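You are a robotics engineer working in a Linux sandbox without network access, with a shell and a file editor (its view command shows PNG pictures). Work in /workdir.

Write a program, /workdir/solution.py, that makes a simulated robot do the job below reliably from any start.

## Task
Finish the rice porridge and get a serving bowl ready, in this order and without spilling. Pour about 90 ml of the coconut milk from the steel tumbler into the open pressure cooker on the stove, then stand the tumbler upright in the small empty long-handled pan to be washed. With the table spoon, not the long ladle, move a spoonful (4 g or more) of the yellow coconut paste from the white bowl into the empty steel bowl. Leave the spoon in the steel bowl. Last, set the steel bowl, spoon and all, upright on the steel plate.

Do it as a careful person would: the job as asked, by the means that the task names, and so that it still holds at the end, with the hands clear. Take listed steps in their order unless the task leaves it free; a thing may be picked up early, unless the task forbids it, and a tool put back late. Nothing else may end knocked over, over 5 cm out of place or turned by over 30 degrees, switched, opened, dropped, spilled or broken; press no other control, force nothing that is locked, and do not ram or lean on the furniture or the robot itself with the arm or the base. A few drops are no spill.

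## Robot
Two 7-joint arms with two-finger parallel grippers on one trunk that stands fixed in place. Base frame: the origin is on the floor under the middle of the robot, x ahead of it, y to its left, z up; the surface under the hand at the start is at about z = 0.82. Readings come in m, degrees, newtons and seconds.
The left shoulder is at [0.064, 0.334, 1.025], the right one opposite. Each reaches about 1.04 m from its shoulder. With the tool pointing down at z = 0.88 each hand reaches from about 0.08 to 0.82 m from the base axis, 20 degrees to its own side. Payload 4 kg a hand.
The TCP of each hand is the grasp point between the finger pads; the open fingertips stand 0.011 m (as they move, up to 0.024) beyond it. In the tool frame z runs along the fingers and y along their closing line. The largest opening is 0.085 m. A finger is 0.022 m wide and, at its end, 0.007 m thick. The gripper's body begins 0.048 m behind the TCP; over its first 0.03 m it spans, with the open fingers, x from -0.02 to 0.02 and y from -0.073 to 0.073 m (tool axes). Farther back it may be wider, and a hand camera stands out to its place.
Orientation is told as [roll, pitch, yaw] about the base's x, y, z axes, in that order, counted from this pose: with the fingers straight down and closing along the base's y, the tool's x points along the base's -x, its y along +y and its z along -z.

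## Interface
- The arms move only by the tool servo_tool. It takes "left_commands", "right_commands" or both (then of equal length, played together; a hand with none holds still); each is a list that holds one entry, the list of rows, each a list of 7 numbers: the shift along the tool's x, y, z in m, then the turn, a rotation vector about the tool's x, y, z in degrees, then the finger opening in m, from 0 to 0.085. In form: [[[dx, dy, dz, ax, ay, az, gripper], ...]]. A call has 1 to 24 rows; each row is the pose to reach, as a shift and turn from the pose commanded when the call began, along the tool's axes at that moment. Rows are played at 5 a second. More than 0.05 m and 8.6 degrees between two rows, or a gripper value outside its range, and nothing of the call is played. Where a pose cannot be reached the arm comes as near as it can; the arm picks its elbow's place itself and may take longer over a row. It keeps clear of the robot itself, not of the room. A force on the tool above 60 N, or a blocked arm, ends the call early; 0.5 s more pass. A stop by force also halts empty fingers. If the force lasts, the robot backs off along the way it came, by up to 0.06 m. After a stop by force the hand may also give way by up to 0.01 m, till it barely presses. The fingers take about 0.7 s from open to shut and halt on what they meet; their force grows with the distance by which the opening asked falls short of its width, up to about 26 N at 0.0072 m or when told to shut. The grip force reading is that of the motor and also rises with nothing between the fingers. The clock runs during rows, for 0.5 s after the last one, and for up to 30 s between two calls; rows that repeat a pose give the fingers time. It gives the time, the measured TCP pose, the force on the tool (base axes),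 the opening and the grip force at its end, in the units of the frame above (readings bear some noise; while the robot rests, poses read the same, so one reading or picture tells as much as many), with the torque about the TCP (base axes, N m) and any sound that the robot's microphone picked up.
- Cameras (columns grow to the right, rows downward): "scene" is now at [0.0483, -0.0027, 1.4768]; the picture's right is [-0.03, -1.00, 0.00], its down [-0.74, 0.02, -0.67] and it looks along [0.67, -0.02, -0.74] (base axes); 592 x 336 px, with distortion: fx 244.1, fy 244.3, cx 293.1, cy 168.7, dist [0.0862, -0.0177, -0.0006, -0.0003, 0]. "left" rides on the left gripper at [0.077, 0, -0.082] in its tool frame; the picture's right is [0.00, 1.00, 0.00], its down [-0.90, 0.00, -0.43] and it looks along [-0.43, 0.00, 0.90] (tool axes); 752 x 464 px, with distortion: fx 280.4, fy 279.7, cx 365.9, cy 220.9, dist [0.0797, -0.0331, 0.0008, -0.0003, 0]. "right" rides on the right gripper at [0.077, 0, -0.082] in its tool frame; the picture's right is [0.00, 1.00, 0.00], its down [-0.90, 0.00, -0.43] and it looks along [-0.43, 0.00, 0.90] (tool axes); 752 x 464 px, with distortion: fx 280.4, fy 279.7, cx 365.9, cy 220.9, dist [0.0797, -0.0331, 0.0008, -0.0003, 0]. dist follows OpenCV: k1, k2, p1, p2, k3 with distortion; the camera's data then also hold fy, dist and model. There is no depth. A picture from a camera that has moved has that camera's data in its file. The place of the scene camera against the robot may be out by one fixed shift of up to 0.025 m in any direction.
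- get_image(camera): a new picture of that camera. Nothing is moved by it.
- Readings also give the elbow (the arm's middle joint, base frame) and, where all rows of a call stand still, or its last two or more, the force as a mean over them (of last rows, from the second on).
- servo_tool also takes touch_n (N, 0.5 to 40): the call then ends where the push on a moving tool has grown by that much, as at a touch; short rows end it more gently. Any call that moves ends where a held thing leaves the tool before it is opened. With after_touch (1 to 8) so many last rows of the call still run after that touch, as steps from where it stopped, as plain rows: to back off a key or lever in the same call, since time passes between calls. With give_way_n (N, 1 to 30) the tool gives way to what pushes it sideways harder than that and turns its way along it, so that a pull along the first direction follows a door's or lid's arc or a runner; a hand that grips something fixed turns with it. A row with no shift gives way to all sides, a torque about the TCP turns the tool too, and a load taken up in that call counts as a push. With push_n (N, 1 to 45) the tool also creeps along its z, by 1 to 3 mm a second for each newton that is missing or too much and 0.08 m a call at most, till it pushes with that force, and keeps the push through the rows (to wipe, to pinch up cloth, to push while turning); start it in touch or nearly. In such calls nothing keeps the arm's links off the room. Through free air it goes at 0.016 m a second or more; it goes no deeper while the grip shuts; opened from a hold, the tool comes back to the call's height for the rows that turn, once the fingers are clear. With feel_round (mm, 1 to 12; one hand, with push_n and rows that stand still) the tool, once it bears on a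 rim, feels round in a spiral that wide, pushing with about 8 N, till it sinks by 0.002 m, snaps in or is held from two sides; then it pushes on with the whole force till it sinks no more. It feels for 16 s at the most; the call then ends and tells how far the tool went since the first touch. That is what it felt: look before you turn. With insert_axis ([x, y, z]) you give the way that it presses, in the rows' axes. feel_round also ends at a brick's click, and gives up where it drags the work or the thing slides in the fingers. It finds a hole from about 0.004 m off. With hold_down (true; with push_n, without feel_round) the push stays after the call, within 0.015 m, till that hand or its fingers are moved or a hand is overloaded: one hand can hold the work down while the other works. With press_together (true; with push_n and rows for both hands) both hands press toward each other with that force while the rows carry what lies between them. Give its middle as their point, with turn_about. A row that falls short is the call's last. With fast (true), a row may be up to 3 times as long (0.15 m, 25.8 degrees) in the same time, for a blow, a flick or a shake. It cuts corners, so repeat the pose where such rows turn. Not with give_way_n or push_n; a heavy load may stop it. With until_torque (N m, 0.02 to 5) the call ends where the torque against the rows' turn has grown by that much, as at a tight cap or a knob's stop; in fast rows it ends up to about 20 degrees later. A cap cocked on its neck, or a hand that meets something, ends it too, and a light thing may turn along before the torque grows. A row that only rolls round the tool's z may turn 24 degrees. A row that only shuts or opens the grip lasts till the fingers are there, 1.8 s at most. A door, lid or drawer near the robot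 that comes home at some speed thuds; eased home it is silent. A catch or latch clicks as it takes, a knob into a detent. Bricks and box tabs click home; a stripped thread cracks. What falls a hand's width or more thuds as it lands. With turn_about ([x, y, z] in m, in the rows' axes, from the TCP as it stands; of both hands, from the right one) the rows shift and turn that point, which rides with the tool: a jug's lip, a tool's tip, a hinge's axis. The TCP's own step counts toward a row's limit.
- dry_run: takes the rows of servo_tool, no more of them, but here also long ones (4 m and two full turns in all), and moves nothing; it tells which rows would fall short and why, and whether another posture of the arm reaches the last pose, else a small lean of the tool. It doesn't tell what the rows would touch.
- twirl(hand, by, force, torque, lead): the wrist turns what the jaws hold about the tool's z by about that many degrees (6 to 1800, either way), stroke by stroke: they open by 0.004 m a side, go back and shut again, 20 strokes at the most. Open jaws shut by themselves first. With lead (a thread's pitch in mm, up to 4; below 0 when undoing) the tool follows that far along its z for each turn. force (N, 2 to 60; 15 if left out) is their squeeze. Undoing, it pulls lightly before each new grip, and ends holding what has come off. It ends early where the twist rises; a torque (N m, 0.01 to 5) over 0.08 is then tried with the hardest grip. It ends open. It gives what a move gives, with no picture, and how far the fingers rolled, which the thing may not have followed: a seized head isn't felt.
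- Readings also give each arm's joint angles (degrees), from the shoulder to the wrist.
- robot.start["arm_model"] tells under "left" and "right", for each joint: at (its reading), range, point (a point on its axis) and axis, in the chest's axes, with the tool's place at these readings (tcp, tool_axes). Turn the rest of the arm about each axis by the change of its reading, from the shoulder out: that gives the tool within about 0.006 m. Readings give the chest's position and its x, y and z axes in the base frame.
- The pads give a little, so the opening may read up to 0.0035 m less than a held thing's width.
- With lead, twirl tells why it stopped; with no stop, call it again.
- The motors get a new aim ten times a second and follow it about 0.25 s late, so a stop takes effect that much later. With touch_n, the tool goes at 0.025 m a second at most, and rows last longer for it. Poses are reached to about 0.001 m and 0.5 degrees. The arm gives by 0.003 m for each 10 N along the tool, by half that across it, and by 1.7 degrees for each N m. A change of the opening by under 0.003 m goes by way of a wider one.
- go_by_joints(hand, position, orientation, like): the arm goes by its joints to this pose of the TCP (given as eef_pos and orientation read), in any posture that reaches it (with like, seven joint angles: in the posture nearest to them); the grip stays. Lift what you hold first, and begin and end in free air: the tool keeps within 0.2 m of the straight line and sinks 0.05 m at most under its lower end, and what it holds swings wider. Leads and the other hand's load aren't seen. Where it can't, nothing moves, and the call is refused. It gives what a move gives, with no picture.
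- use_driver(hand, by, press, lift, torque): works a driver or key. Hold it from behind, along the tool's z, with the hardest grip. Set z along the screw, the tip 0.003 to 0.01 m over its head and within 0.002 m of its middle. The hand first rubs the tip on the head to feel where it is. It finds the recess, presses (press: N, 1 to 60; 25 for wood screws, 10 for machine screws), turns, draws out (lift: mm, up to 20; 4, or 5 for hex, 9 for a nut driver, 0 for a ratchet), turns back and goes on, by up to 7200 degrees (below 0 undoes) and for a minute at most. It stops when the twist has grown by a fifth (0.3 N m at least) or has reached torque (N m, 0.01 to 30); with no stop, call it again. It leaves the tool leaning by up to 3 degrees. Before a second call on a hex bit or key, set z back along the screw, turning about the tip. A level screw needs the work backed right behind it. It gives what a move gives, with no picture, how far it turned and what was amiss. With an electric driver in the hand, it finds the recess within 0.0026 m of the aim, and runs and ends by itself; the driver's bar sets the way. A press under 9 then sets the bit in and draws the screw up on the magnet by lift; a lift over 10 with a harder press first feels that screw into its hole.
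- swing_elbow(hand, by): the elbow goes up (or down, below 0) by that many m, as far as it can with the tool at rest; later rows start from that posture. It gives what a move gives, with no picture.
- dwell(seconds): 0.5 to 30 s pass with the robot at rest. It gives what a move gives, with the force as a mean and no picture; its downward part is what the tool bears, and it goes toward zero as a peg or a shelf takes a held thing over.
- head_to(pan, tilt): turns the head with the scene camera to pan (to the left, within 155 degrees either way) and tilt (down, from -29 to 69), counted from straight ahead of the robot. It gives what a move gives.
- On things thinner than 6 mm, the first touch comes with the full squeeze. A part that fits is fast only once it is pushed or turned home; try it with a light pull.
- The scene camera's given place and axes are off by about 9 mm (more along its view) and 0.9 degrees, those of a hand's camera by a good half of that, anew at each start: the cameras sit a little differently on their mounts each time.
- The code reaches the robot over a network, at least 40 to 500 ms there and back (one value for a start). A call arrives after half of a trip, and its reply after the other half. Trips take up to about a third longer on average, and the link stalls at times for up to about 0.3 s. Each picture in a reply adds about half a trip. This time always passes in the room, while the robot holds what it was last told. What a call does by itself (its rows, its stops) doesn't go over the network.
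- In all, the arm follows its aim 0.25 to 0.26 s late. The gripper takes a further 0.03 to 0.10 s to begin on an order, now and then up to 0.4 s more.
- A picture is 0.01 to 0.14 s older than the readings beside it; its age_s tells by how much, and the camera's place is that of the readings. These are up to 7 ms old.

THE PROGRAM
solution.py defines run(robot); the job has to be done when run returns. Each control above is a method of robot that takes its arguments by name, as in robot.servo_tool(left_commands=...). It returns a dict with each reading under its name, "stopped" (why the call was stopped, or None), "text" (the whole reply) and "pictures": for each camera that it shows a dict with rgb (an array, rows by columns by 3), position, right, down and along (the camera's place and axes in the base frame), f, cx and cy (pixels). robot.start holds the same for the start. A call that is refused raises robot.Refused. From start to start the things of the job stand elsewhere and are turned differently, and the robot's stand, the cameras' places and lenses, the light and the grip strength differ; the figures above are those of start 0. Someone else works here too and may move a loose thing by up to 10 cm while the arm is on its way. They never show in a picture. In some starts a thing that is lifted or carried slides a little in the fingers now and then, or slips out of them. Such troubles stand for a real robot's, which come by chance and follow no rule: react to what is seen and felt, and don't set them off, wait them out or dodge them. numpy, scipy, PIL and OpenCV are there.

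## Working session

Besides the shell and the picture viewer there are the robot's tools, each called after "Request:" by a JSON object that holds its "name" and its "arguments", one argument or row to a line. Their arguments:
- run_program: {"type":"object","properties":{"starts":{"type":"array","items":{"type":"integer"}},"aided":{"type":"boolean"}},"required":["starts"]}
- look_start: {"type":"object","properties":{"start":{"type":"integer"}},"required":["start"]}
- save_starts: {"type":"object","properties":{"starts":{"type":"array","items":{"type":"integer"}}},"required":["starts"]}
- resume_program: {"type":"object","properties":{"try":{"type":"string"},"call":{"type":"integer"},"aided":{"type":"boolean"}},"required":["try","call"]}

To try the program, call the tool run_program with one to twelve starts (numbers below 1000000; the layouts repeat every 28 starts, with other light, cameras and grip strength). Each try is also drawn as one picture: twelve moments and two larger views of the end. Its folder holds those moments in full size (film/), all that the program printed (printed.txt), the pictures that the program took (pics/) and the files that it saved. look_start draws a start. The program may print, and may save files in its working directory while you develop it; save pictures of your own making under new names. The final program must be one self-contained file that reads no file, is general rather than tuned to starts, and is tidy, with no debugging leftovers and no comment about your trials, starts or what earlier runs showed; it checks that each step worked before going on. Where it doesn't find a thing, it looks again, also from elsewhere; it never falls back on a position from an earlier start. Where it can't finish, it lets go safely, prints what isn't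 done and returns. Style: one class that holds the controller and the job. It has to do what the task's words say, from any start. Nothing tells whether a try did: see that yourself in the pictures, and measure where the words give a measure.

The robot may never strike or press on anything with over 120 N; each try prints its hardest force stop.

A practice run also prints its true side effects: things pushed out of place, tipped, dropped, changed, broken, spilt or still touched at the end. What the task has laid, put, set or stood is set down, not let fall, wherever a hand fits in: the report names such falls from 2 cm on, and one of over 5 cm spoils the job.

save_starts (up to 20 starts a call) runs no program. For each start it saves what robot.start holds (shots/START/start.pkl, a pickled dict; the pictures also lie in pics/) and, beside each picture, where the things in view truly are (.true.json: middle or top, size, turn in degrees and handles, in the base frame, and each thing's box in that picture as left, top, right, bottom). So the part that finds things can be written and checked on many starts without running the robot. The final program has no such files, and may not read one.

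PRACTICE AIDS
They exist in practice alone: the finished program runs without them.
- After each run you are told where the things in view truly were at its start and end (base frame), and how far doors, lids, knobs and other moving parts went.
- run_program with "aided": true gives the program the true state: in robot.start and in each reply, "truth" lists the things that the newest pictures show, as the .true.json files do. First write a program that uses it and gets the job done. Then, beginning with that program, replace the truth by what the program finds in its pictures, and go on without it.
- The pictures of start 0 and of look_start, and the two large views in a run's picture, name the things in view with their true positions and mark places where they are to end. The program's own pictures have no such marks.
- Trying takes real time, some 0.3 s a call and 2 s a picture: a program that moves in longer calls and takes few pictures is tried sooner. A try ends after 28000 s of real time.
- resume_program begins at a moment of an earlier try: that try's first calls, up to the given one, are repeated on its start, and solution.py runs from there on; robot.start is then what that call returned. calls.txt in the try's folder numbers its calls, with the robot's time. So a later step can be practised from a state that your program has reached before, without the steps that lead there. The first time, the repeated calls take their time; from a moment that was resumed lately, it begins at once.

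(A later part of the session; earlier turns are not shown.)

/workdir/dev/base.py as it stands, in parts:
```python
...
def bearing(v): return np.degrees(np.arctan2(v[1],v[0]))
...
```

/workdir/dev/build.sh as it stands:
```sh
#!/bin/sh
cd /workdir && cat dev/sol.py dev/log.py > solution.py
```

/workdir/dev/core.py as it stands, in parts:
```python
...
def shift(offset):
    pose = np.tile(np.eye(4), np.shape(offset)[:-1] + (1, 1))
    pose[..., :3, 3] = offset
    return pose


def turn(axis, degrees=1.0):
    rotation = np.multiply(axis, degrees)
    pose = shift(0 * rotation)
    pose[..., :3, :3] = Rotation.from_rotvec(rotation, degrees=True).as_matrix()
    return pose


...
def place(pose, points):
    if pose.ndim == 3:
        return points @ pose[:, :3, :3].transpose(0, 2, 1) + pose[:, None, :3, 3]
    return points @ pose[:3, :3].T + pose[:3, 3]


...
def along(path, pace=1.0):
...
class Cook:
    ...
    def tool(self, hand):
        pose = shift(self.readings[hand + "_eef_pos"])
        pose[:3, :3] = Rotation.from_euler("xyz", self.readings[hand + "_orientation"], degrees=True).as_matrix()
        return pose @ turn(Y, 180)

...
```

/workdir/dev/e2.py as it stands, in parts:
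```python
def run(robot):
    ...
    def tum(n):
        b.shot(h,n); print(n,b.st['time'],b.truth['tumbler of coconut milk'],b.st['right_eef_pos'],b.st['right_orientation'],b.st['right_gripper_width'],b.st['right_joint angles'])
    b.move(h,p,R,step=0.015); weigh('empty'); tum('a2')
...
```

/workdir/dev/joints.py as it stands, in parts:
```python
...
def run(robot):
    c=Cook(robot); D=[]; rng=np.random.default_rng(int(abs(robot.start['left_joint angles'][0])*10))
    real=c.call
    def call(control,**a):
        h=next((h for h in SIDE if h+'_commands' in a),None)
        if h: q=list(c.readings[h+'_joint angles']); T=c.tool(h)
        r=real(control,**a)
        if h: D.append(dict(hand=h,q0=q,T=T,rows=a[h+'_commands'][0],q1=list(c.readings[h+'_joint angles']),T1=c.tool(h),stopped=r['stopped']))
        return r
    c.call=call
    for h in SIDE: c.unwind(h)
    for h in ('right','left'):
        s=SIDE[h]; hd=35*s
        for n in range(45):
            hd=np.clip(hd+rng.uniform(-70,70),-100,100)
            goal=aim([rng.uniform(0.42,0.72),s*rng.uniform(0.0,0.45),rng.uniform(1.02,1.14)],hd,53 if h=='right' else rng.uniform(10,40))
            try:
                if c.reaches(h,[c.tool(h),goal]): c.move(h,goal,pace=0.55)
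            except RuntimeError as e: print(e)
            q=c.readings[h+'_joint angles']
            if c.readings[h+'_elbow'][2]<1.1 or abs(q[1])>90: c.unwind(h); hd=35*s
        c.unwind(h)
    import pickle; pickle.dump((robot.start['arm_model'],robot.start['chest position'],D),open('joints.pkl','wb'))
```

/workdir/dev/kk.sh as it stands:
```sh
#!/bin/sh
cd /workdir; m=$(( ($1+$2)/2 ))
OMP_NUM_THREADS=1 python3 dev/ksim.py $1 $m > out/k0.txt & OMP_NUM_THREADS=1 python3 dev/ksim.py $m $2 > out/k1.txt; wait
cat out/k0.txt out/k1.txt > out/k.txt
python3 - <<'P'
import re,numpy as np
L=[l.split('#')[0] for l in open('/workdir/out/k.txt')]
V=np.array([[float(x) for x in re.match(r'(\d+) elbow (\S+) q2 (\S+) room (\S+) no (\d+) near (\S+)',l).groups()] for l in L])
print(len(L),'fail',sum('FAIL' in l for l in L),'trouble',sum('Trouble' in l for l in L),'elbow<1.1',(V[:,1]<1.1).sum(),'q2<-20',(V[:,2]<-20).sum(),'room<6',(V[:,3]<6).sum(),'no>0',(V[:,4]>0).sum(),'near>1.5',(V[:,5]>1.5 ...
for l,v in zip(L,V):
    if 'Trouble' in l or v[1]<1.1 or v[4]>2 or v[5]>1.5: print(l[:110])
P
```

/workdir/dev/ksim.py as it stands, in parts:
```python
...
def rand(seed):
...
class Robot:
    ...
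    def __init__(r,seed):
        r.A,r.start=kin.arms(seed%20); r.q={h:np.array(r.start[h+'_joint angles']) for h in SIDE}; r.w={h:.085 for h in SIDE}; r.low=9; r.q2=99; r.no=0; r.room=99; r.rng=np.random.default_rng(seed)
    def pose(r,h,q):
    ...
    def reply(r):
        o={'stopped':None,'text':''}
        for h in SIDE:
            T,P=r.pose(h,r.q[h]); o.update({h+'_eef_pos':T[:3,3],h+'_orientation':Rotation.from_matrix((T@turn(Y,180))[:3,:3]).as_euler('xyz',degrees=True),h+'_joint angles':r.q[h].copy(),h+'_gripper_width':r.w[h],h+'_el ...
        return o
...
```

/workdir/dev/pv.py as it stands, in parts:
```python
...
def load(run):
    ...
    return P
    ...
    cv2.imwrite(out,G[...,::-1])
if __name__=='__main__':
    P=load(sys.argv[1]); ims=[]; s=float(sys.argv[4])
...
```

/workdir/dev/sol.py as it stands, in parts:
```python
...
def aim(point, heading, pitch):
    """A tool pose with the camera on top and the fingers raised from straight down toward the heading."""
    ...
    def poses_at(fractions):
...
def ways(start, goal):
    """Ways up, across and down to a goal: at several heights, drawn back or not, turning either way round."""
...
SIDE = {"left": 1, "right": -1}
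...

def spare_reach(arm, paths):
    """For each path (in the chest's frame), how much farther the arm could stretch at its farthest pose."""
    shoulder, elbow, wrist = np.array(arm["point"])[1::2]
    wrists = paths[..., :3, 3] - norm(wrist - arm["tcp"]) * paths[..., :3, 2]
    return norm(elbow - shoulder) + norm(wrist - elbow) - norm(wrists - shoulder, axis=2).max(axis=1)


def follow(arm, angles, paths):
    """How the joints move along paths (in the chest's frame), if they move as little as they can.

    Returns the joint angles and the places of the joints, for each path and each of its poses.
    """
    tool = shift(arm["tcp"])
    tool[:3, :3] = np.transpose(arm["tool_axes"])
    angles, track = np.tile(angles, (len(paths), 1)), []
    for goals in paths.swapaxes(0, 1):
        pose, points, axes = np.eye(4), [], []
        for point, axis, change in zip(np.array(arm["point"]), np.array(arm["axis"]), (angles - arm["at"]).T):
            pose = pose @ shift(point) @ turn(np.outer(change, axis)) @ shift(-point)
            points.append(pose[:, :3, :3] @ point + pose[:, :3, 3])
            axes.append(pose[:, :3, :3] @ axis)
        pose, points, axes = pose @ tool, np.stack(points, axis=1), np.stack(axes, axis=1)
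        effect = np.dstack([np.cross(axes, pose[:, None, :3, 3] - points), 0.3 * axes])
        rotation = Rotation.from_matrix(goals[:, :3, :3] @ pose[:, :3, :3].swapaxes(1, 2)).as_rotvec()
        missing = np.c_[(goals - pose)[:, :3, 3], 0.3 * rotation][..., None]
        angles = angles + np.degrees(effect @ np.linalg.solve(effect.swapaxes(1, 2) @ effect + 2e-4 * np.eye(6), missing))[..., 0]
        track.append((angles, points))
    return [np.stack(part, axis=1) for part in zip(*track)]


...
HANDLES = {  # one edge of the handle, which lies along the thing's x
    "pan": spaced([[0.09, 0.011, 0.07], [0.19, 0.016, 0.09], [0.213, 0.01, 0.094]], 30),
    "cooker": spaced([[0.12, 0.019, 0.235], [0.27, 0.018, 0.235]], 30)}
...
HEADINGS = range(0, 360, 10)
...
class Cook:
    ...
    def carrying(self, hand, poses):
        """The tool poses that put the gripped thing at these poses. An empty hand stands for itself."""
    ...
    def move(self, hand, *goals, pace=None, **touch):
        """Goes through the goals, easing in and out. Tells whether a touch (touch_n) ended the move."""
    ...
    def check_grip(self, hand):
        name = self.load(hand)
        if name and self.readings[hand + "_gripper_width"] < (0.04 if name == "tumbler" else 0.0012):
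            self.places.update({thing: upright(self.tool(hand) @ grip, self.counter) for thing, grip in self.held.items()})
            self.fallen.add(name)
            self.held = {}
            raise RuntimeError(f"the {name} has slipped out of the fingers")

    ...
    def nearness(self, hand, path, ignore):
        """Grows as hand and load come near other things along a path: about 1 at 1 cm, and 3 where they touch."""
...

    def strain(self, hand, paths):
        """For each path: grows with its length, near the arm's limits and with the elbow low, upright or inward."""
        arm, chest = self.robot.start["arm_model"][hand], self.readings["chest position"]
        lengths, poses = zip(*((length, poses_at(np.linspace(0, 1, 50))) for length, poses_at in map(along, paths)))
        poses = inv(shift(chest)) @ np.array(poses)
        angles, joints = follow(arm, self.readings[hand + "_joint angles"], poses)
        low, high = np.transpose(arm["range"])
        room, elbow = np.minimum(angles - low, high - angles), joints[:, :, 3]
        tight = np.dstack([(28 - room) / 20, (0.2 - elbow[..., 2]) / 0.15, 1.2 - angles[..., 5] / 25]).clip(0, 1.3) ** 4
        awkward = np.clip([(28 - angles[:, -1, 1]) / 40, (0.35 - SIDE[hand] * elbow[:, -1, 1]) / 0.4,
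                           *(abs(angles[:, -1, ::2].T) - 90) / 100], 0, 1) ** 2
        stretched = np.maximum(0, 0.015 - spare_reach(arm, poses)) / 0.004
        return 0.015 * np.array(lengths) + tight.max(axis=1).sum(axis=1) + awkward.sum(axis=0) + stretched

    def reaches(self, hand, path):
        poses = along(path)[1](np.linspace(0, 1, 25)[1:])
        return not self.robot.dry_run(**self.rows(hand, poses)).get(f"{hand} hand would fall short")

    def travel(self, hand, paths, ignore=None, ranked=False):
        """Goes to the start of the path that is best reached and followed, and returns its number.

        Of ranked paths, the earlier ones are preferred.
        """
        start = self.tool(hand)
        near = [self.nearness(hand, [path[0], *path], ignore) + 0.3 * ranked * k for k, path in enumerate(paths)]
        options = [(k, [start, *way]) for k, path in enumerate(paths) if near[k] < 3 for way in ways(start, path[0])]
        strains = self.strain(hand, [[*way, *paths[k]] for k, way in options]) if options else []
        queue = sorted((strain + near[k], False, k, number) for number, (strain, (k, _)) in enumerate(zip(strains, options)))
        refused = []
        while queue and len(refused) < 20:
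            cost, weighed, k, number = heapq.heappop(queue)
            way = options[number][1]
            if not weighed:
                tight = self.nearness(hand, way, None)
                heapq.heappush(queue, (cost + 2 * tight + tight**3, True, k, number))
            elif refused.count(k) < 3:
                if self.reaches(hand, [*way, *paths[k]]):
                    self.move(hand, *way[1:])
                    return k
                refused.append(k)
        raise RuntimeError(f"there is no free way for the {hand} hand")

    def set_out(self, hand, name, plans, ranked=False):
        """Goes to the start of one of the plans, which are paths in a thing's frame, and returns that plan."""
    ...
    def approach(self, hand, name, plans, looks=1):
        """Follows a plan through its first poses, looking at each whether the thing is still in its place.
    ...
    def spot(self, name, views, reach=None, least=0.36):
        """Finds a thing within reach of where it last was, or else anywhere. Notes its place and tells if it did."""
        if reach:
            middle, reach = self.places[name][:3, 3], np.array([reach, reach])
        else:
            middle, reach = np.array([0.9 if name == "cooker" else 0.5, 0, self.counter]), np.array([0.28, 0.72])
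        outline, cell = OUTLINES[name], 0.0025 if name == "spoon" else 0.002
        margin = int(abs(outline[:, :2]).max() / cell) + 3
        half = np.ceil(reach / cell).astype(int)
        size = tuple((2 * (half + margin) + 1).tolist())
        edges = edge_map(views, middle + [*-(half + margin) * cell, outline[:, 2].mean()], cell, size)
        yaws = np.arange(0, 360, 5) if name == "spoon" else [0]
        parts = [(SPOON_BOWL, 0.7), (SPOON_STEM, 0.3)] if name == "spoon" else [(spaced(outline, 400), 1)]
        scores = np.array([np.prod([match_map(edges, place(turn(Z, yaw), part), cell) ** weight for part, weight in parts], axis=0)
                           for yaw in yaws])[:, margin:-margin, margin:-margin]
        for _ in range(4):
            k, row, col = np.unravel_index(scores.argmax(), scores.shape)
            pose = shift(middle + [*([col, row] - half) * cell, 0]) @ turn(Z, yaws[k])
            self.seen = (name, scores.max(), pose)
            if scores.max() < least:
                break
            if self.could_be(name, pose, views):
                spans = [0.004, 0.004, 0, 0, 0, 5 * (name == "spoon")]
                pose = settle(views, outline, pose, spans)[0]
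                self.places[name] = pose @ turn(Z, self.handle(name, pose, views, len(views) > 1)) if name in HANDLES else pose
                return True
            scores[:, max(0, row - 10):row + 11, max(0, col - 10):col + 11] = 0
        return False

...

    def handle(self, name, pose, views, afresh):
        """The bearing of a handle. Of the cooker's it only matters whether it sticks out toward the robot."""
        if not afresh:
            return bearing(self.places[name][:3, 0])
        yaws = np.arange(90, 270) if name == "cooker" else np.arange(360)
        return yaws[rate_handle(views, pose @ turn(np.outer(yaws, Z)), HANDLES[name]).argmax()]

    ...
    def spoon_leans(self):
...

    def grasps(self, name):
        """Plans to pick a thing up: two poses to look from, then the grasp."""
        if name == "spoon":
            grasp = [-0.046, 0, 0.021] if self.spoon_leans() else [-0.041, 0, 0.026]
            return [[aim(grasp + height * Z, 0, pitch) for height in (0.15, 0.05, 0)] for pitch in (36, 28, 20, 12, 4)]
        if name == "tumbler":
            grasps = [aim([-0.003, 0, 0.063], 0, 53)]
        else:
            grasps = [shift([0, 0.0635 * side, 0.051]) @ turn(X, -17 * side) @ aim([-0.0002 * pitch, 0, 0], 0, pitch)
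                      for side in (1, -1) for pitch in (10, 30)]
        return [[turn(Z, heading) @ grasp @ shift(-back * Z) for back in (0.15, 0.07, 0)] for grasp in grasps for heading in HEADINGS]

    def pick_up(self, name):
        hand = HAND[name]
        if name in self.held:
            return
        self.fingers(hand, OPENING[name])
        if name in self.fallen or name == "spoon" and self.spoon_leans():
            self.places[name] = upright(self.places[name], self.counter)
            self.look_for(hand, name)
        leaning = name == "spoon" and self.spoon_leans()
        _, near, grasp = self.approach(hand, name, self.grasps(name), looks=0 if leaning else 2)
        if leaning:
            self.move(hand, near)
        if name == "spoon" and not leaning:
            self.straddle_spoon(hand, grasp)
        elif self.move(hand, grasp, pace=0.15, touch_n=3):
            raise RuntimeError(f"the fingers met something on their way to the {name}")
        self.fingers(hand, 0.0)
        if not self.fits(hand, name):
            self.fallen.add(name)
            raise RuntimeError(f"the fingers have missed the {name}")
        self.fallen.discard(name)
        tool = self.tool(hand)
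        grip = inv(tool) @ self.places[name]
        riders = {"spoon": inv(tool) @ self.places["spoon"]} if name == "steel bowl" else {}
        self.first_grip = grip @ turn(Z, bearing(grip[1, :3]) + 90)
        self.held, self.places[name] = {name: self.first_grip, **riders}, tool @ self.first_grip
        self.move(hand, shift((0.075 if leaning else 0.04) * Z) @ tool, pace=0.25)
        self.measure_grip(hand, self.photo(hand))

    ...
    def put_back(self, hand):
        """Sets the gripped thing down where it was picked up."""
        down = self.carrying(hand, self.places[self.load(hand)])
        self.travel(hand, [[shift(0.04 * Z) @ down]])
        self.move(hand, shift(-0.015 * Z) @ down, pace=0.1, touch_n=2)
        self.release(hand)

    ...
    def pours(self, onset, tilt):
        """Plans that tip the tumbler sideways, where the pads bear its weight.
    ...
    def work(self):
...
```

```bash
cd /workdir/dev; cat > t25.py <<'P'
from ksim import *
import pv
np.set_printoptions(precision=1,suppress=True,linewidth=220)
P=pv.load('020_start16')
for k,p in enumerate(P[8:22]): print(k+8,'%.0f'%p['time'],p['where'][-3:],list(p['held']))
def setup(k,q):
    r=Robot(16); c=Cook(r); p=P[k]; c.places=dict(p['places']); c.held=dict(p['held']); c.counter=p['counter']
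    r.q['right']=r.A['right'].ik(p['tool'][:3,3],p['tool'][:3,:3],q)[0]; r.w['right']=p['width']; c.readings.update(r.reply()); return r,c
def table(c,paths,n=10):
    hand='right'; start=c.tool(hand); arm=c.robot.start['arm_model'][hand]
    near=[c.nearness(hand,[p[0],*p],None) for p in paths]
    opts=[(k,[start,*w]) for k,p in enumerate(paths) if near[k]<3 for w in ways(start,p[0])]
    full=[[*w,*paths[k]] for k,w in opts]; S=c.strain(hand,full)
    poses=inv(shift(c.readings['chest position']))@np.array([along(p)[1](np.linspace(0,1,50)) for p in full])
    q,J=follow(arm,c.readings[hand+'_joint angles'],poses); sp=spare_reach(arm,poses); lo,hi=np.transpose(arm['range'])
    seen={}
    for i in np.argsort(S):
        k=opts[i][0]
        if k in seen: continue
        seen[k]=1; T=paths[k][0]
        print('hd %4.0f S %.2f near %.1f/%.1f spare %.3f elbow %.2f minq6 %.0f'%(bearing(place(turn(Z,90),T[:3,1])),S[i],near[k],c.nearness(hand,opts[i][1],None),sp[i],J[i,:,3,2].min()+1.025,q[i,:,5].min()),'room',np.minimum(q[i]-lo,hi-q[i]).min(axis=0),q[i,-1])
        if len(seen)>=n: break
if __name__=='__main__':
    r,c=setup(14,[-41.0,51.1,-52.0,86.6,-19.2,51.1,95.6]); print(c.readings['right_joint angles'])
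    table(c,[c.carrying('right',c.places['cooker']@p) for p in c.pours(44,68)])
P
python3 t25.py
```

```text
8 83 ['approach', 'look', 'photo'] []
9 86 ['approach', 'look', 'photo'] []
10 96 ['pour_milk', 'pick_up', 'photo'] ['tumbler']
11 110 ['approach', 'look', 'photo'] []
12 115 ['approach', 'look', 'photo'] []
13 124 ['pour_milk', 'pick_up', 'photo'] ['tumbler']
14 126 ['f', 'pour_milk', 'photo'] ['tumbler']
15 132 ['approach', 'look', 'photo'] ['tumbler']
16 168 ['approach', 'look', 'photo'] []
17 171 ['approach', 'look', 'photo'] []
18 180 ['pour_milk', 'pick_up', 'photo'] ['tumbler']
19 181 ['f', 'pour_milk', 'photo'] ['tumbler']
20 188 ['approach', 'look', 'photo'] ['tumbler']
21 209 ['f', 'pour_milk', 'photo'] ['tumbler']
[  0.8  50.7 -59.2 112.5 -64.2 -68.7  58.3]
hd   36 S 6.95 near 0.7/0.1 spare 0.033 elbow 1.25 minq6 -69 room [151.6  66.7  87.   32.5  59.8  48.3 -18.2] [  9.5  57.8 -54.4  42.9 -76.1 -56.5 188.7]
hd   46 S 6.95 near 0.7/0.2 spare 0.033 elbow 1.22 minq6 -69 room [149.5  62.8  81.3  32.5  53.9  48.3 -32.2] [  2.2  57.2 -59.8  48.5 -77.3 -47.2 194.9]
hd   26 S 6.99 near 0.7/0.0 spare 0.022 elbow 1.23 minq6 -69 room [154.4  65.   93.1  27.5  66.4  48.3 -12.8] [ 17.9  61.  -49.7  31.4 -76.2 -65.6 187.8]
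hd   56 S 9.90 near 0.7/0.4 spare 0.004 elbow 1.20 minq6 -75 room [148.   59.8  74.7  14.8  51.7  42.3 -52. ] [ -4.1  59.5 -68.5  49.8 -80.6 -40.1 208. ]
hd   16 S 15.41 near 0.7/0.0 spare -0.006 elbow 1.17 minq6 -72 room [143.4  55.   98.8  -2.4  72.9  45.1 -24.3] [ 31.6  71.  -46.3  -0.4 -76.3 -71.5 199.3]
hd   66 S 21.92 near 0.7/0.1 spare -0.033 elbow 1.20 minq6 -95 room [135.7  59.4  71.8 -28.1  44.   21.8 -81.8] [ -7.7  61.6 -72.1  47.1 -96.2 -33.3 230. ]
hd    6 S 24.69 near 0.6/0.0 spare -0.044 elbow 1.14 minq6 -85 room [138.3  51.5  97.7 -16.8  78.   31.5 -21.2] [ 20.6  60.1 -45.7  39.6 -71.3 -85.5 170.5]
hd   76 S 32.03 near 0.7/0.3 spare -0.073 elbow 1.16 minq6 -97 room [ 146.7   53.2   62.6  -24.1   46.3   20.1 -105. ] [  -8.9   68.9  -89.9   39.9 -102.1  -38.5  256.5]
hd   -4 S 35.10 near 0.4/0.0 spare -0.086 elbow 1.14 minq6 -101 room [136.5  51.  108.5 -21.6  82.2  15.7 -15.8] [ 28.7  66.5 -42.1  18.6 -69.1 -93.8 179.6]
hd   86 S 44.71 near 0.7/0.5 spare -0.115 elbow 1.10 minq6 -112 room [ 137.9   45.6   55.8  -70.9   37.3    4.9 -138.9] [  16.5   67.9 -102.9  -23.3 -121.4  -62.5  313.9]
```

```bash
cd /workdir; python3 - <<'P'
s=open('dev/sol.py').read()
def rep(a,b):
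    global s
    assert s.count(a)==1,(a,s.count(a)); s=s.replace(a,b)
rep('''                self.places[name] = pose @ turn(Z, self.handle(name, pose, views, len(views) > 1)) if name in HANDLES else pose
''','''                self.places[name] = pose if name == "spoon" else pose @ turn(Z, self.facing(name, pose, views))
''')
rep('''    def handle(self, name, pose, views, afresh):
        """The bearing of a handle. Of the cooker's it only matters whether it sticks out toward the robot."""
        if not afresh:
            return bearing(self.places[name][:3, 0])
        yaws = np.arange(90, 270) if name == "cooker" else np.arange(360)
''','''    def facing(self, name, pose, views):
        """The bearing of a round thing: that of its handle if several views show one, or else as it was."""
        if name not in HANDLES or len(views) == 1:
            return bearing(self.places.get(name, pose)[:3, 0])
        yaws = np.arange(90, 270) if name == "cooker" else np.arange(360)  # the cooker's matters only on the near side
''')
a=s.index('    def strain(self, hand, paths):'); b=s.index('    def reaches(')
s=s[:a]+'''    def strain(self, hand, paths):
        """For each path: grows with its length, near the arm's limits and with the elbow low, upright or inward.

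        It is infinite where a joint would run into its end, the wrist flip or the elbow come down to the things.
        """
        arm, chest = self.robot.start["arm_model"][hand], self.readings["chest position"]
        lengths, poses = zip(*((length, poses_at(np.linspace(0, 1, 50))) for length, poses_at in map(along, paths)))
        poses = inv(shift(chest)) @ np.array(poses)
        angles, joints = follow(arm, self.readings[hand + "_joint angles"], poses)
        low, high = np.transpose(arm["range"])
        room, elbow = np.minimum(angles - low, high - angles), joints[:, :, 3]
        bend = angles[..., 5] * np.sign(angles[:, :1, 5])
        tight = np.dstack([(28 - room) / 20, (0.2 - elbow[..., 2]) / 0.15, (30 - bend) / 15])
        tightest = tight.max(axis=1).clip(0)
        awkward = np.clip([(28 - angles[:, -1, 1]) / 40, (0.35 - SIDE[hand] * elbow[:, -1, 1]) / 0.4,
                           *(abs(angles[:, -1, ::2].T) - 90) / 100], 0, 1)
        stretched = np.maximum(0, 0.012 - spare_reach(arm, poses)) / 0.004
        strains = 0.015 * np.array(lengths) + np.sum(tightest**4, axis=1) + np.sum(awkward**2, axis=0) + stretched
        return np.where((tightest > np.maximum(1.6, tight[:, 0] + 0.1)).any(axis=1), np.inf, strains)

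'''+s[b:]
rep('''        while queue and len(refused) < 20:
''','''        while queue and queue[0][0] < np.inf and len(refused) < 20:
''')
rep('''        down = self.carrying(hand, self.places[self.load(hand)])
        self.travel(hand, [[shift(0.04 * Z) @ down]])
        self.move(hand, shift(-0.015 * Z) @ down, pace=0.1, touch_n=2)
''','''        name = self.load(hand)
        lowering = shift(np.array([0.04 * Z, 0 * Z, -0.09 * self.held[name][2, :3]]))
        plan = self.set_out(hand, name, [turn(Z, heading) @ lowering for heading in ([0] if name == "spoon" else HEADINGS)])
        self.move(hand, shift(-0.015 * Z) @ self.carrying(hand, self.places[name] @ plan[1]), pace=0.1, touch_n=2)
''')
open('dev/sol.py','w').write(s)
P
time dev/kk.sh 0 70
```

```text
70 fail 1 trouble 1 elbow<1.1 2 q2<-20 2 room<6 3 no>0 0 near>1.5 11
1 elbow 1.23 q2 -5 room 8 no 0 near 1.6 7s  
13 elbow 1.22 q2 -5 room 8 no 0 near 1.6 8s  
20 elbow 1.23 q2 -7 room 4 no 0 near 2.5 7s  
21 elbow 1.23 q2 -8 room 8 no 0 near 1.6 8s  
24 elbow 1.28 q2 -5 room 8 no 0 near 1.6 9s  
34 elbow 1.22 q2 -5 room 8 no 0 near 1.6 9s  
39 elbow 1.26 q2 -6 room 8 no 0 near 1.4 3s Trouble: there is no free way for the left hand. Trouble: there is
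47 elbow 1.21 q2 -5 room 8 no 0 near 2.9 9s  
53 elbow 1.28 q2 -8 room 8 no 0 near 2.5 8s  
56 elbow 1.06 q2 -5 room 8 no 0 near 2.3 9s  
60 elbow 1.24 q2 -5 room 8 no 0 near 1.6 10s  
63 elbow 1.09 q2 -10 room 8 no 0 near 0.7 10s  
65 elbow 1.24 q2 -5 room 8 no 0 near 1.6 9s  
real	4m47.680s
user	9m22.696s
sys	0m2.650s
```

```bash
cd /workdir; grep -E '^(39|47|53|56|20|63) ' out/k.txt | cut -c1-620; cd dev; cat > t26.py <<'P'
from ksim import *
import sys
np.set_printoptions(precision=2,suppress=True,linewidth=220)
class G(F):
    def travel(s,hand,paths,ignore=None,ranked=False):
        try: return super().travel(hand,paths,ignore,ranked)
        except RuntimeError:
            print(ignore,{k:(v[:2,3],round(bearing(v[:3,0]))) for k,v in s.places.items()})
            near=[s.nearness(hand,[p[0],*p],ignore) for p in paths]; print(np.round(near,1))
            print([np.round(s.strain(hand,[[s.tool(hand),*w,*p] for w in ways(s.tool(hand),p[0])]).min(),1) for p in paths][:8])
            raise SystemExit
r=Robot(39); c=G(r); c.truth=rand(39); c.out=[]; c.near=0; c.work()
P
python3 t26.py
```

```text
20 elbow 1.23 q2 -7 room 4 no 0 near 2.5 7s  # tu-0/53 n0.0/0.0 13,35,-49,114,101,61,-124 | -47/53 n0.7/0.0 -10,62,-87,36,54,61,19 | pa-97/53 n2.5/0.1 12,40,-27,85,51,103,-145 | --90/20 n0.0/0.0 -23,22,-39,74,33,93,-104 | sp-137/36 n0.0/0.0 -31,40,-47,83,-2,88,123 | wh-110/36 n0.0/0.0 -21,47,-40,78,-8,70,103 | st-70/36 n0.0/0.1 -53,55,-33,59,-9,79,103 | st-70/36 n0.0/0.0 -53,55,-33,59,-9,79,103 | st-70/10 n0.1/0.0 -46,17,-29,99,-2,49,92 | pl-150/10 n0.0/0.0 12,39,-47,78,17,58,97 | --90/20 n0.0/0.0 -45,28,-38,66,-3,95,100
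39 elbow 1.26 q2 -6 room 8 no 0 near 1.4 3s Trouble: there is no free way for the left hand. Trouble: there is no free way for the left hand. FAIL # tu-0/53 n0.0/0.0 16,30,-42,119,101,56,-128 | -47/53 n0.7/1.4 -18,57,-84,54,50,53,11 | pa-80/53 n1.0/0.0 16,31,-25,101,56,90,-142 | --90/20 n0.0/0.0 -18,20,-30,75,30,92,-101
47 elbow 1.21 q2 -5 room 8 no 0 near 2.9 9s  # tu20/53 n0.7/0.0 20,36,-41,108,108,43,-115 | -27/53 n0.7/2.9 -10,49,-65,54,56,45,-15 | pa-52/53 n0.1/0.0 16,42,-23,80,73,75,-115 | --90/20 n0.0/0.0 -14,19,-23,75,27,91,-99 | sp149/36 n1.0/0.0 19,37,22,76,6,100,-148 | wh10/36 n0.0/0.0 49,22,-4,113,55,42,-105 | st80/36 n0.0/0.1 37,29,25,105,30,55,-113 | st80/36 n0.0/0.0 37,29,25,105,30,55,-113 | st70/10 n0.2/0.0 8,45,15,50,6,98,-65 | pl-130/10 n0.0/0.0 9,33,-46,89,19,50,75 | --90/20 n0.0/0.0 -47,29,-42,65,-1,95,98
53 elbow 1.28 q2 -8 room 8 no 0 near 2.5 8s  # tu-10/53 n0.0/0.0 19,37,-51,113,93,74,-130 | -37/53 n0.7/0.0 -19,52,-81,62,59,48,-8 | pa-84/53 n2.5/0.1 14,33,-33,102,53,96,-149 | --90/20 n0.0/0.0 -24,22,-40,74,33,94,-104 | sp41/36 n0.0/0.0 39,24,-38,104,46,81,-135 | wh-0/36 n0.0/0.0 12,23,-36,117,73,38,-100 | st50/36 n0.0/0.1 23,24,-20,113,54,59,-127 | st50/36 n0.0/0.0 24,24,-18,113,53,59,-126 | st40/10 n0.2/0.0 12,42,-26,57,32,97,-73 | pl-110/10 n0.0/0.0 8,36,-70,99,50,56,17 | --30/20 n0.0/0.0 -75,34,-93,85,29,77,16
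56 elbow 1.06 q2 -5 room 8 no 0 near 2.3 9s  # tu-10/53 n0.2/0.0 6,26,-42,126,101,55,-133 | -27/53 n0.7/1.1 -23,43,-69,70,53,40,-18 | pa58/53 n2.3/0.0 -68,80,-101,60,39,80,63 | -60/20 n0.0/0.0 -67,47,-100,76,35,91,39 | sp-51/4 n0.0/0.0 -0,7,-37,111,4,60,13 | wh90/4 n0.0/0.0 39,57,-4,33,7,93,-132 | st110/4 n0.0/0.2 -3,20,6,105,2,56,-103 | st110/4 n0.0/0.0 -3,20,6,105,2,56,-103 | st110/10 n0.1/0.0 -11,41,6,55,5,101,-92 | pl-110/10 n0.0/0.0 17,34,-55,92,40,53,29 | --60/20 n0.0/0.0 -65,28,-67,76,8,82,62
63 elbow 1.09 q2 -10 room 8 no 0 near 0.7 10s  # tu-0/53 n0.7/0.0 26,38,-52,112,95,74,-128 | -47/53 n0.7/0.0 -12,58,-86,51,57,54,6 | pa55/53 n0.1/0.0 -76,81,-106,88,47,65,43 | -60/20 n0.0/0.0 -66,50,-104,76,39,93,36 | sp-89/36 n0.0/0.0 -56,6,-25,123,-29,73,134 | wh-80/36 n0.0/0.0 -25,29,-27,105,-32,48,103 | st-50/36 n0.0/0.1 -73,32,-24,101,-27,60,116 | st-50/36 n0.0/0.0 -72,32,-24,101,-27,60,117 | st-40/10 n0.2/0.0 -43,45,-12,50,-6,99,71 | pl-50/10 n0.0/0.0 14,26,-26,93,-9,58,15 | --90/20 n0.0/0.0 -40,26,-27,66,-8,96,104
Poured 90 ml of coconut milk.
spoon {'white bowl': (array([0.51, 0.04]), 0), 'steel bowl': (array([0.51, 0.53]), 0), 'pan': (array([ 0.62, -0.38]), -160), 'plate': (array([ 0.4 , -0.24]), 0), 'tumbler': (array([ 0.62, -0.38]), -80), 'cooker': (array([ 0.9, -0. ]), 157), 'spoon': (array([0.37, 0.  ]), 136)}
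[0.2 0.2 0.2 0.2 0.2]
[np.float64(inf), np.float64(inf), np.float64(inf), np.float64(inf), np.float64(inf)]
```

```bash
cd /workdir; python3 - <<'P'
s=open('dev/sol.py').read()
def rep(a,b):
    global s
    assert s.count(a)==1,(a,s.count(a)); s=s.replace(a,b)
a=s.index('def spare_reach('); b=s.index('def follow(')
s=s[:a]+s[b:]
rep('''    Returns the joint angles and the places of the joints, for each path and each of its poses.
''','''    Returns the joint angles, the elbow's place and how far the tool falls short, for each path and each of its poses.
''')
rep('''        angles = angles + np.degrees(effect @ np.linalg.solve(effect.swapaxes(1, 2) @ effect + 2e-4 * np.eye(6), missing))[..., 0]
        track.append((angles, points))
''','''        for _ in range(3):  # joints that come to their end drop out
            push = np.linalg.solve(effect.swapaxes(1, 2) @ effect + damping * np.eye(6), missing)
            wanted = angles + np.degrees(effect @ push)[..., 0]
            effect = effect * (wanted == wanted.clip(*limits))[..., None]
        angles = wanted.clip(*limits)
        track.append((angles, points[:, 3], damping * norm(push[..., 0], axis=1)))
''')
rep('''    angles, track = np.tile(angles, (len(paths), 1)), []
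''','''    limits, damping = np.transpose(arm["range"]), 2e-4
    angles, track = np.tile(angles, (len(paths), 1)), []
''')
a=s.index('    def strain(self, hand, paths):'); b=s.index('    def reaches(')
s=s[:a]+'''    def strain(self, hand, paths):
        """For each path: grows with its length, near the arm's limits and with the elbow low, upright or inward.

        It is infinite where the wrist would flip or the elbow come down to the things.
        """
        arm, chest = self.robot.start["arm_model"][hand], self.readings["chest position"]
        lengths, poses = zip(*((length, poses_at(np.linspace(0, 1, 50))) for length, poses_at in map(along, paths)))
        angles, elbow, short = follow(arm, self.readings[hand + "_joint angles"], inv(shift(chest)) @ np.array(poses))
        low, high = np.transpose(arm["range"])
        room, bend = np.minimum(angles - low, high - angles), angles[..., 5] * np.sign(angles[:, :1, 5])
        tight = np.dstack([(28 - room) / 22, (0.2 - elbow[..., 2]) / 0.15, (30 - bend) / 15])
        tightest = tight.max(axis=1).clip(0)
        awkward = np.clip([(28 - angles[:, -1, 1]) / 40, (0.35 - SIDE[hand] * elbow[:, -1, 1]) / 0.4,
                           *(abs(angles[:, -1, ::2].T) - 90) / 100], 0, 1)
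        strains = 0.015 * np.array(lengths) + np.sum(tightest**4, axis=1) + np.sum(awkward**2, axis=0) + (short.max(axis=1) / 0.004) ** 2
        return np.where((tightest > np.maximum(1.6, tight[:, 0] + 0.1)).any(axis=1), np.inf, strains)

'''+s[b:]
open('dev/sol.py','w').write(s)
P
cd dev; python3 t24.py | head -12 | cut -c1-190; python3 - <<'P'
s=open('/workdir/dev/t25.py').read()
s=s.replace("q,J=follow(arm,c.readings[hand+'_joint angles'],poses); sp=spare_reach(arm,poses)","q,J,sp=follow(arm,c.readings[hand+'_joint angles'],poses); sp=sp.max(axis=1)").replace("J[i,:,3,2]","J[i,:,2]").replace("P=pv.load('020_start16')\nfor k,p in enumerate(P[8:22]): print(k+8,'%.0f'%p['time'],p['where'][-3:],list(p['held']))","P=pv.load('019_start40')")
s=s[:s.index("if __name__")]+'''
for k in (11,12,13):
    r,c=setup(k,[-6.1,67.2,-49.0,55.6,-8.5,76.7,100.7]); print(k)
    paths=[c.carrying('right',c.places['cooker']@p) for p in c.pours(44,68)]
    table(c,paths,4)
'''
open('/workdir/dev/t25.py','w').write(s)
P
python3 t25.py; python3 t26.py | tail -3 | cut -c1-200
```

```text
163 [ 0.5  0.8  1.2  2.6 12.4]
110 right 0 [ 34.9  12.5  36.2 121.4 -82.2  49.4 116. ] [125.7  35.3 114.5 128.5 -77.7  27.2  55.1] [  53.6   -1.4    4.7  126.7 -103.1  -25.5   84.3]
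81 right 0 [  0.8  10.9 -19.2 113.4  77.2  26.  -91.4] [-60.9  54.3 -99.8 116.4  62.5  29.4 -10.5] [-23.1  12.4 -19.  117.5 109.1 -40.4 -70.5]
67 right 0 [ 64.8 -43.5  45.4 129.1  57.   37.5 -35.2] [136.6 -42.9 104.1 110.7 107.8  44.6 -88.5] [170.5 -21.2 171.3 110.4  41.1  -5.8 -37. ]
22 right 0 [  42.7  -20.9   17.2  141.6 -105.3  -22.9   97.7] [ 34.9  12.5  36.2 121.4 -82.2  49.4 116. ] [ 51.8  16.4  58.2 121.7 -84.6  57.1 116.9]
17 right 65 [   6.6   23.7  -39.4  109.3   80.1   64.8 -118.2] [  29.2   36.6   -8.8   73.2   40.2  111.2 -137.7] [  20.4   38.7  -25.9   73.1   46.2  116.4 -144.1]
12 right 50 [ 45.2  32.7  83.9 108.3 -90.8  49.8  82.8] [ -8.6  31.4  47.3  97.9 -60.9 102.7 140.9] [ -2.8  35.9  58.9  97.3 -64.3 109.8 143.9]
9 right 0 [-32.4  34.3 -66.2 101.9  33.4  13.9   0.5] [ 33.8  -0.6  32.  130.9 -75.  -11.3  66.6] [ 42.5  -0.2  41.5 130.6 -74.5 -10.4  66.7]
7 right 1 [ 75.1  13.3  56.9 119.  -51.7   1.8  38.9] [-28.6  17.1 -17.8 105.5 -63.3  25.5  86.8] [-34.4  17.8 -25.1 105.3 -59.6  23.7  84.3]
6 left 93 [  0.8  59.8 -39.9  25.3  -2.1  93.   78.3] [ -0.1  58.6 -36.6   6.2   1.  115.8  81.2] [ -1.7  56.7 -37.4  11.7   1.2 112.4  80.9]
5 right 45 [  24.8   32.8  -48.3   80.1   69.2  106.6 -120.1] [ -5.8  37.8 -58.3  86.1  84.   41.2 -69.8] [ -7.3  40.5 -63.6  85.7  87.2  45.2 -70.1]
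5 right 8 [ 30.4  27.8  -0.9  90.9  48.1  13.3 -54.1] [ -71.3   59.6 -106.4  102.6   29.4   50.3   34.6] [ -69.6   62.4 -109.5  101.8   34.6   53.2   29.7]
11
hd   46 S 47.54 near 0.7/34.8 spare 0.027 elbow 1.19 minq6 58 room [139.7  58.8 117.7   3.2 157.9  35.6  72.3] [35.3 67.  32.7  5.2 14.3 58.2 35.3]
hd   56 S 80.60 near 0.7/0.0 spare 0.035 elbow 1.19 minq6 45 room [141.5  58.8 124.3   0.5 156.4  27.4  74.3] [33.5 60.5 19.8 18.6 18.6 45.4 44.1]
hd   36 S 96.41 near 0.7/0.0 spare 0.039 elbow 1.18 minq6 64 room [137.8  57.3 124.3   1.7 157.6  27.2  74.3] [37.2 68.7 37.3  3.7 17.4 64.2 26.4]
hd   66 S 186.77 near 0.7/34.8 spare 0.054 elbow 1.19 minq6 42 room [131.8  58.8  91.7   3.5  97.5  23.3  72.3] [ 43.2  64.5  83.3  33.4 -71.8  41.6  85.4]
12
hd   46 S 5.67 near 0.7/3.9 spare 0.008 elbow 1.22 minq6 44 room [139.1  62.3 116.6   4.7 145.7  36.   75.2] [35.9 58.1 16.6 23.7 29.3 44.5 32.7]
hd   36 S 22.01 near 0.7/3.9 spare 0.017 elbow 1.19 minq6 56 room [138.8  57.9 116.2   0.1 143.4  28.7  75.2] [36.2 68.1 18.6  2.1 31.6 62.  28.9]
hd   56 S 24.48 near 0.7/3.9 spare 0.019 elbow 1.22 minq6 30 room [142.7  62.3 120.2   0.9 150.7  35.2  75. ] [32.3 52.  11.8 36.5 24.3 30.4 43.4]
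hd   26 S 88.61 near 0.7/0.0 spare 0.037 elbow 1.18 minq6 44 room [136.   57.1 125.2   1.  157.   36.   77.5] [39.  68.9 39.5  3.  18.  66.6 20.9]
13
hd   46 S 1.78 near 0.7/0.0 spare 0.002 elbow 1.22 minq6 39 room [140.4  62.3 124.2   5.8 140.8  27.1  77.5] [34.6 55.1 12.  30.6 34.2 38.7 30.6]
hd   36 S 6.61 near 0.7/3.1 spare 0.008 elbow 1.19 minq6 50 room [139.2  59.1 116.2   2.4 143.4  28.7  75.2] [35.8 66.9 17.   4.4 31.6 59.4 29.5]
hd   56 S 9.30 near 0.7/0.0 spare 0.010 elbow 1.22 minq6 26 room [144.6  62.3 124.2   0.7 151.1  28.   77.5] [30.4 50.6  8.9 39.8 23.9 26.3 45.6]
hd   26 S 48.11 near 0.7/3.1 spare 0.027 elbow 1.18 minq6 37 room [136.4  57.5 120.    1.5 150.8  36.   75.3] [38.6 68.5 37.3  3.5 19.  64.9 21.6]
Poured 90 ml of coconut milk.
Moved about 8 g of coconut paste.
The job is done.
```

```bash
cd /workdir; time dev/kk.sh 0 100
```

```text
100 fail 0 trouble 0 elbow<1.1 3 q2<-20 1 room<6 4 no>0 0 near>1.5 10
1 elbow 1.23 q2 -5 room 8 no 0 near 1.6 8s  
13 elbow 1.22 q2 -5 room 8 no 0 near 1.6 8s  
20 elbow 1.24 q2 -5 room 6 no 0 near 2.5 7s  
24 elbow 1.28 q2 -5 room 8 no 0 near 1.6 8s  
47 elbow 1.21 q2 -5 room 8 no 0 near 5.7 10s  
53 elbow 1.28 q2 -8 room 8 no 0 near 2.5 8s  
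56 elbow 1.04 q2 -7 room 8 no 0 near 2.3 8s  
65 elbow 1.24 q2 -5 room 8 no 0 near 1.6 8s  
78 elbow 1.26 q2 -10 room 8 no 0 near 1.6 8s  
80 elbow 1.08 q2 -8 room 8 no 0 near 0.7 8s  
88 elbow 1.20 q2 -5 room 7 no 0 near 1.6 8s  
90 elbow 1.08 q2 -7 room 8 no 0 near 1.0 8s  
real	6m46.560s
user	13m25.150s
sys	0m2.341s
```

```bash
cd /workdir; grep -E '^(47|56) ' out/k.txt | cut -c1-220; cd dev; cat > t27.py <<'P'
from ksim import *
import sys
np.set_printoptions(precision=2,suppress=True,linewidth=220)
class G(F):
    n=0
    def travel(s,hand,paths,ignore=None,ranked=False):
        s.n+=1
        if s.n==2:
            print({k:(v[:2,3],round(bearing(v[:3,0]))) for k,v in s.places.items()}); st=s.tool(hand)
            R=[]
            for k,p in enumerate(paths):
                if s.nearness(hand,[p[0],*p],ignore)>3: continue
                W=[[st,*w] for w in ways(st,p[0])]; S=s.strain(hand,[[*w,*p] for w in W])
                R+=[(x,k,w) for x,w in zip(S,W) if x<40]
            R=[(x,s.nearness(hand,w,None),k,w) for x,k,w in R]
            for x,t,k,w in sorted(R,key=lambda r:r[0]+2*r[1]+r[1]**3)[:8]: print('%.1f %.1f'%(x,t),k,[p[:3,3] for p in w[1:6]])
            raise SystemExit
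        return super().travel(hand,paths,ignore,ranked)
r=Robot(47); c=G(r); c.truth=rand(47); c.out=[]; c.near=0; c.work()
P
python3 t27.py | sed 's/array//g'
```

```text
47 elbow 1.21 q2 -5 room 8 no 0 near 5.7 10s  # tu70/53 n0.9/0.0 -7,42,-27,89,-53,34,101 | -27/53 n0.7/5.7 22,37,18,56,-36,40,33 | pa-62/53 n0.1/0.0 76,32,71,122,38,35,-103 | --90/20 n0.0/0.0 37,22,54,77,2,85,-76 | sp149
56 elbow 1.04 q2 -7 room 8 no 0 near 2.3 8s  # tu-10/53 n0.2/0.0 4,27,-46,126,101,58,-132 | -27/53 n0.7/1.1 -23,44,-72,70,57,41,-19 | pa58/53 n2.3/0.0 -67,81,-104,60,42,81,62 | -60/20 n0.0/0.0 -67,48,-102,76,38,92,37 | s
{'white bowl': (([0.55, 0.08]), 0), 'steel bowl': (([0.51, 0.45]), 0), 'pan': (([ 0.63, -0.4 ]), -92), 'plate': (([ 0.48, -0.13]), 0), 'tumbler': (([0.69, 0.1 ]), 70), 'cooker': (([ 0.95, -0.  ]), 157), 'spoon': (([0.41, 0.38]), 149)}
0.8 5.7 23 [([0.69, 0.1 , 0.92]), ([0.69, 0.1 , 0.92]), ([0.7 , 0.01, 1.04]), ([ 0.71, -0.09,  1.16]), ([ 0.71, -0.09,  1.16])]
0.6 5.8 24 [([0.69, 0.1 , 0.92]), ([0.69, 0.1 , 0.92]), ([0.7 , 0.01, 1.04]), ([ 0.72, -0.08,  1.16]), ([ 0.72, -0.08,  1.16])]
0.6 5.8 25 [([0.69, 0.1 , 0.92]), ([0.69, 0.1 , 0.92]), ([0.71, 0.01, 1.04]), ([ 0.72, -0.08,  1.16]), ([ 0.72, -0.08,  1.16])]
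1.2 5.8 26 [([0.69, 0.1 , 0.92]), ([0.69, 0.1 , 0.92]), ([0.71, 0.01, 1.04]), ([ 0.73, -0.08,  1.16]), ([ 0.73, -0.08,  1.16])]
22.6 5.7 22 [([0.69, 0.1 , 0.92]), ([0.69, 0.1 , 0.92]), ([0.7 , 0.01, 1.04]), ([ 0.7 , -0.09,  1.16]), ([ 0.7 , -0.09,  1.16])]
35.8 5.9 27 [([0.69, 0.1 , 0.92]), ([0.69, 0.1 , 0.92]), ([0.71, 0.01, 1.04]), ([ 0.73, -0.07,  1.16]), ([ 0.73, -0.07,  1.16])]
0.7 6.4 23 [([0.69, 0.1 , 0.92]), ([0.69, 0.1 , 0.92]), ([0.76, 0.01, 1.04]), ([ 0.83, -0.09,  1.16]), ([ 0.83, -0.09,  1.16])]
21.0 6.3 22 [([0.69, 0.1 , 0.92]), ([0.69, 0.1 , 0.92]), ([0.76, 0.01, 1.04]), ([ 0.82, -0.09,  1.16]), ([ 0.82, -0.09,  1.16])]
```

```bash
cd /workdir; for r in 019_start38 019_start36 014_start8 012_start10; do echo "# $r"; grep -E 'go way|at tumbler|at None' runs/$r/log.txt | head -4 | cut -c1-120; done; python3 dev/pv.py 019_start38 out/a.png 3 0.6 8 9 10 2>&1 | tail -1; python3 - <<'P'
import pickle,numpy as np
L=pickle.load(open('/workdir/out/layouts.pkl','rb'))
for s in range(20):
    d={n[:5]:np.array(t['centre'][:2]) for n,t in L[s].items()}
    print(s,np.round(d['tumbl']-d['press']-[0.058,-0.009],2),end='; ')
P
```

```text
# 019_start38
90 go way near 0.0
96 at tumbler heading 10 pitch 53 near 0.3 [16.1, 35.5, -44.2, 111.1, 105.2, 51.8, -119.3]
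112 go way near 0.5
123 at None heading 46 pitch 53 near 0.7 [-14.3, 63.5, -93.8, 36.6, 58.5, 62.8, 20.8]
# 019_start36
94 go way near 0.0
99 at tumbler heading 80 pitch 53 near 0.1 [-16.3, 53.5, -50.2, 78.9, -16.6, 38.2, 80.3]
116 go way near 0.0
123 at None heading 46 pitch 53 near 0.7 [5.3, 50.3, -21.7, 31.6, -12.3, 54.4, 37.0]
# 014_start8
93 go way near 0.0
99 at tumbler heading 80 pitch 53 near 0.1 [-15.9, 53.4, -49.7, 78.9, -17.0, 38.1, 80.4]
115 go way near 3.3
125 go way near 1.6
# 012_start10
84 at tumbler heading 20 risk 0.00 [6.8, 31.5, -42.8, 116.7, 117.7, 37.0, -120.9]
0 [-0.29 -0.15]; 1 [-0.25 -0.1 ]; 2 [-0.36 -0.06]; 3 [-0.34 -0.09]; 4 [-0.25 -0.08]; 5 [-0.25 -0.04]; 6 [-0.28 -0.02]; 7 [-0.24 -0.2 ]; 8 [-0.28  0.07]; 9 [-0.39 -0.1 ]; 10 [-0.26  0.07]; 11 [-0.33 -0.17]; 12 [-0.39 -0.03]; 13 [-0.32 -0.13]; 14 [-0.31 -0.1 ]; 15 [-0.23 -0.12]; 16 [-0.32 -0.03]; 17 [-0.26 -0.04]; 18 [-0.44  0.04]; 19 [-0.3  -0.08]; 
```

View /workdir/out/a.png

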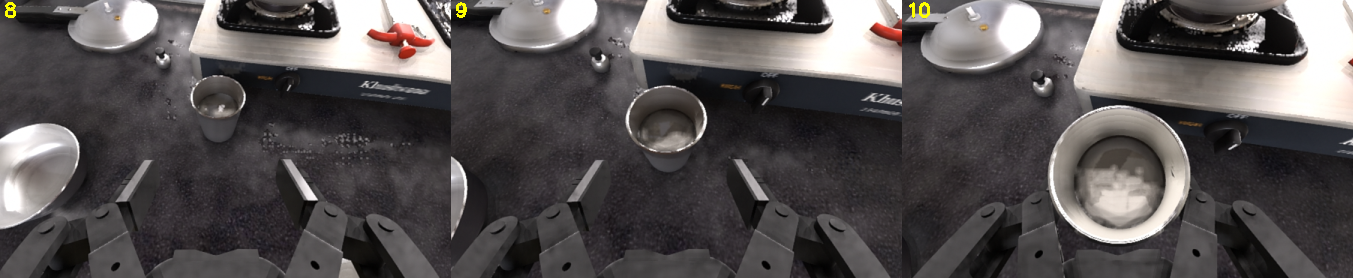

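```bash
cd /workdir; python3 - <<'P'
s=open('dev/sol.py').read()
def rep(a,b):
    global s
    assert s.count(a)==1,(a,s.count(a)); s=s.replace(a,b)
a=s.index('    def grasps(self, name):'); b=s.index('    def pick_up(')
s=s[:a]+'''    def grasps(self, name):
        """Plans to pick a thing up: two poses to look from, the grasp, and the lift."""
        if name == "spoon":
            grasp, lift = ([-0.046, 0, 0.021], 0.08) if self.spoon_leans() else ([-0.041, 0, 0.026], 0.04)
            return [[aim(grasp + height * Z, 0, pitch) for height in (0.15, 0.05, 0, lift)] for pitch in (36, 28, 20, 12, 4)]
        if name == "tumbler":  # it may stand under the tip of the cooker's handle, so it is lifted aslant
            grasps, lift = [aim([-0.003, 0, 0.063], 0, 53)], shift([-0.025, 0, 0.04])
        else:
            grasps, lift = [shift([0, 0.0635 * side, 0.051]) @ turn(X, -17 * side) @ aim([-0.0002 * pitch, 0, 0], 0, pitch)
                            for side in (1, -1) for pitch in (10, 30)], shift(0.04 * Z)
        return [turn(Z, heading) @ [grasp @ shift(-0.15 * Z), grasp @ shift(-0.07 * Z), grasp, lift @ grasp]
                for grasp in grasps for heading in HEADINGS]

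'''+s[b:]
rep("        _, near, grasp = self.approach(","        _, near, grasp, lifted = self.approach(")
rep("        self.move(hand, shift((0.075 if leaning else 0.04) * Z) @ tool, pace=0.25)\n","        self.move(hand, lifted, pace=0.25)\n")
open('dev/sol.py','w').write(s)
P
dev/kk.sh 36 52; dev/kk.sh 0 20; cp dev/sol.py dev/sol_v5.py; dev/build.sh
```

```text
16 fail 0 trouble 0 elbow<1.1 0 q2<-20 0 room<6 2 no>0 0 near>1.5 0
20 fail 0 trouble 0 elbow<1.1 0 q2<-20 1 room<6 1 no>0 0 near>1.5 2
1 elbow 1.23 q2 -5 room 8 no 0 near 1.6 7s  
13 elbow 1.22 q2 -5 room 8 no 0 near 1.6 8s  
```

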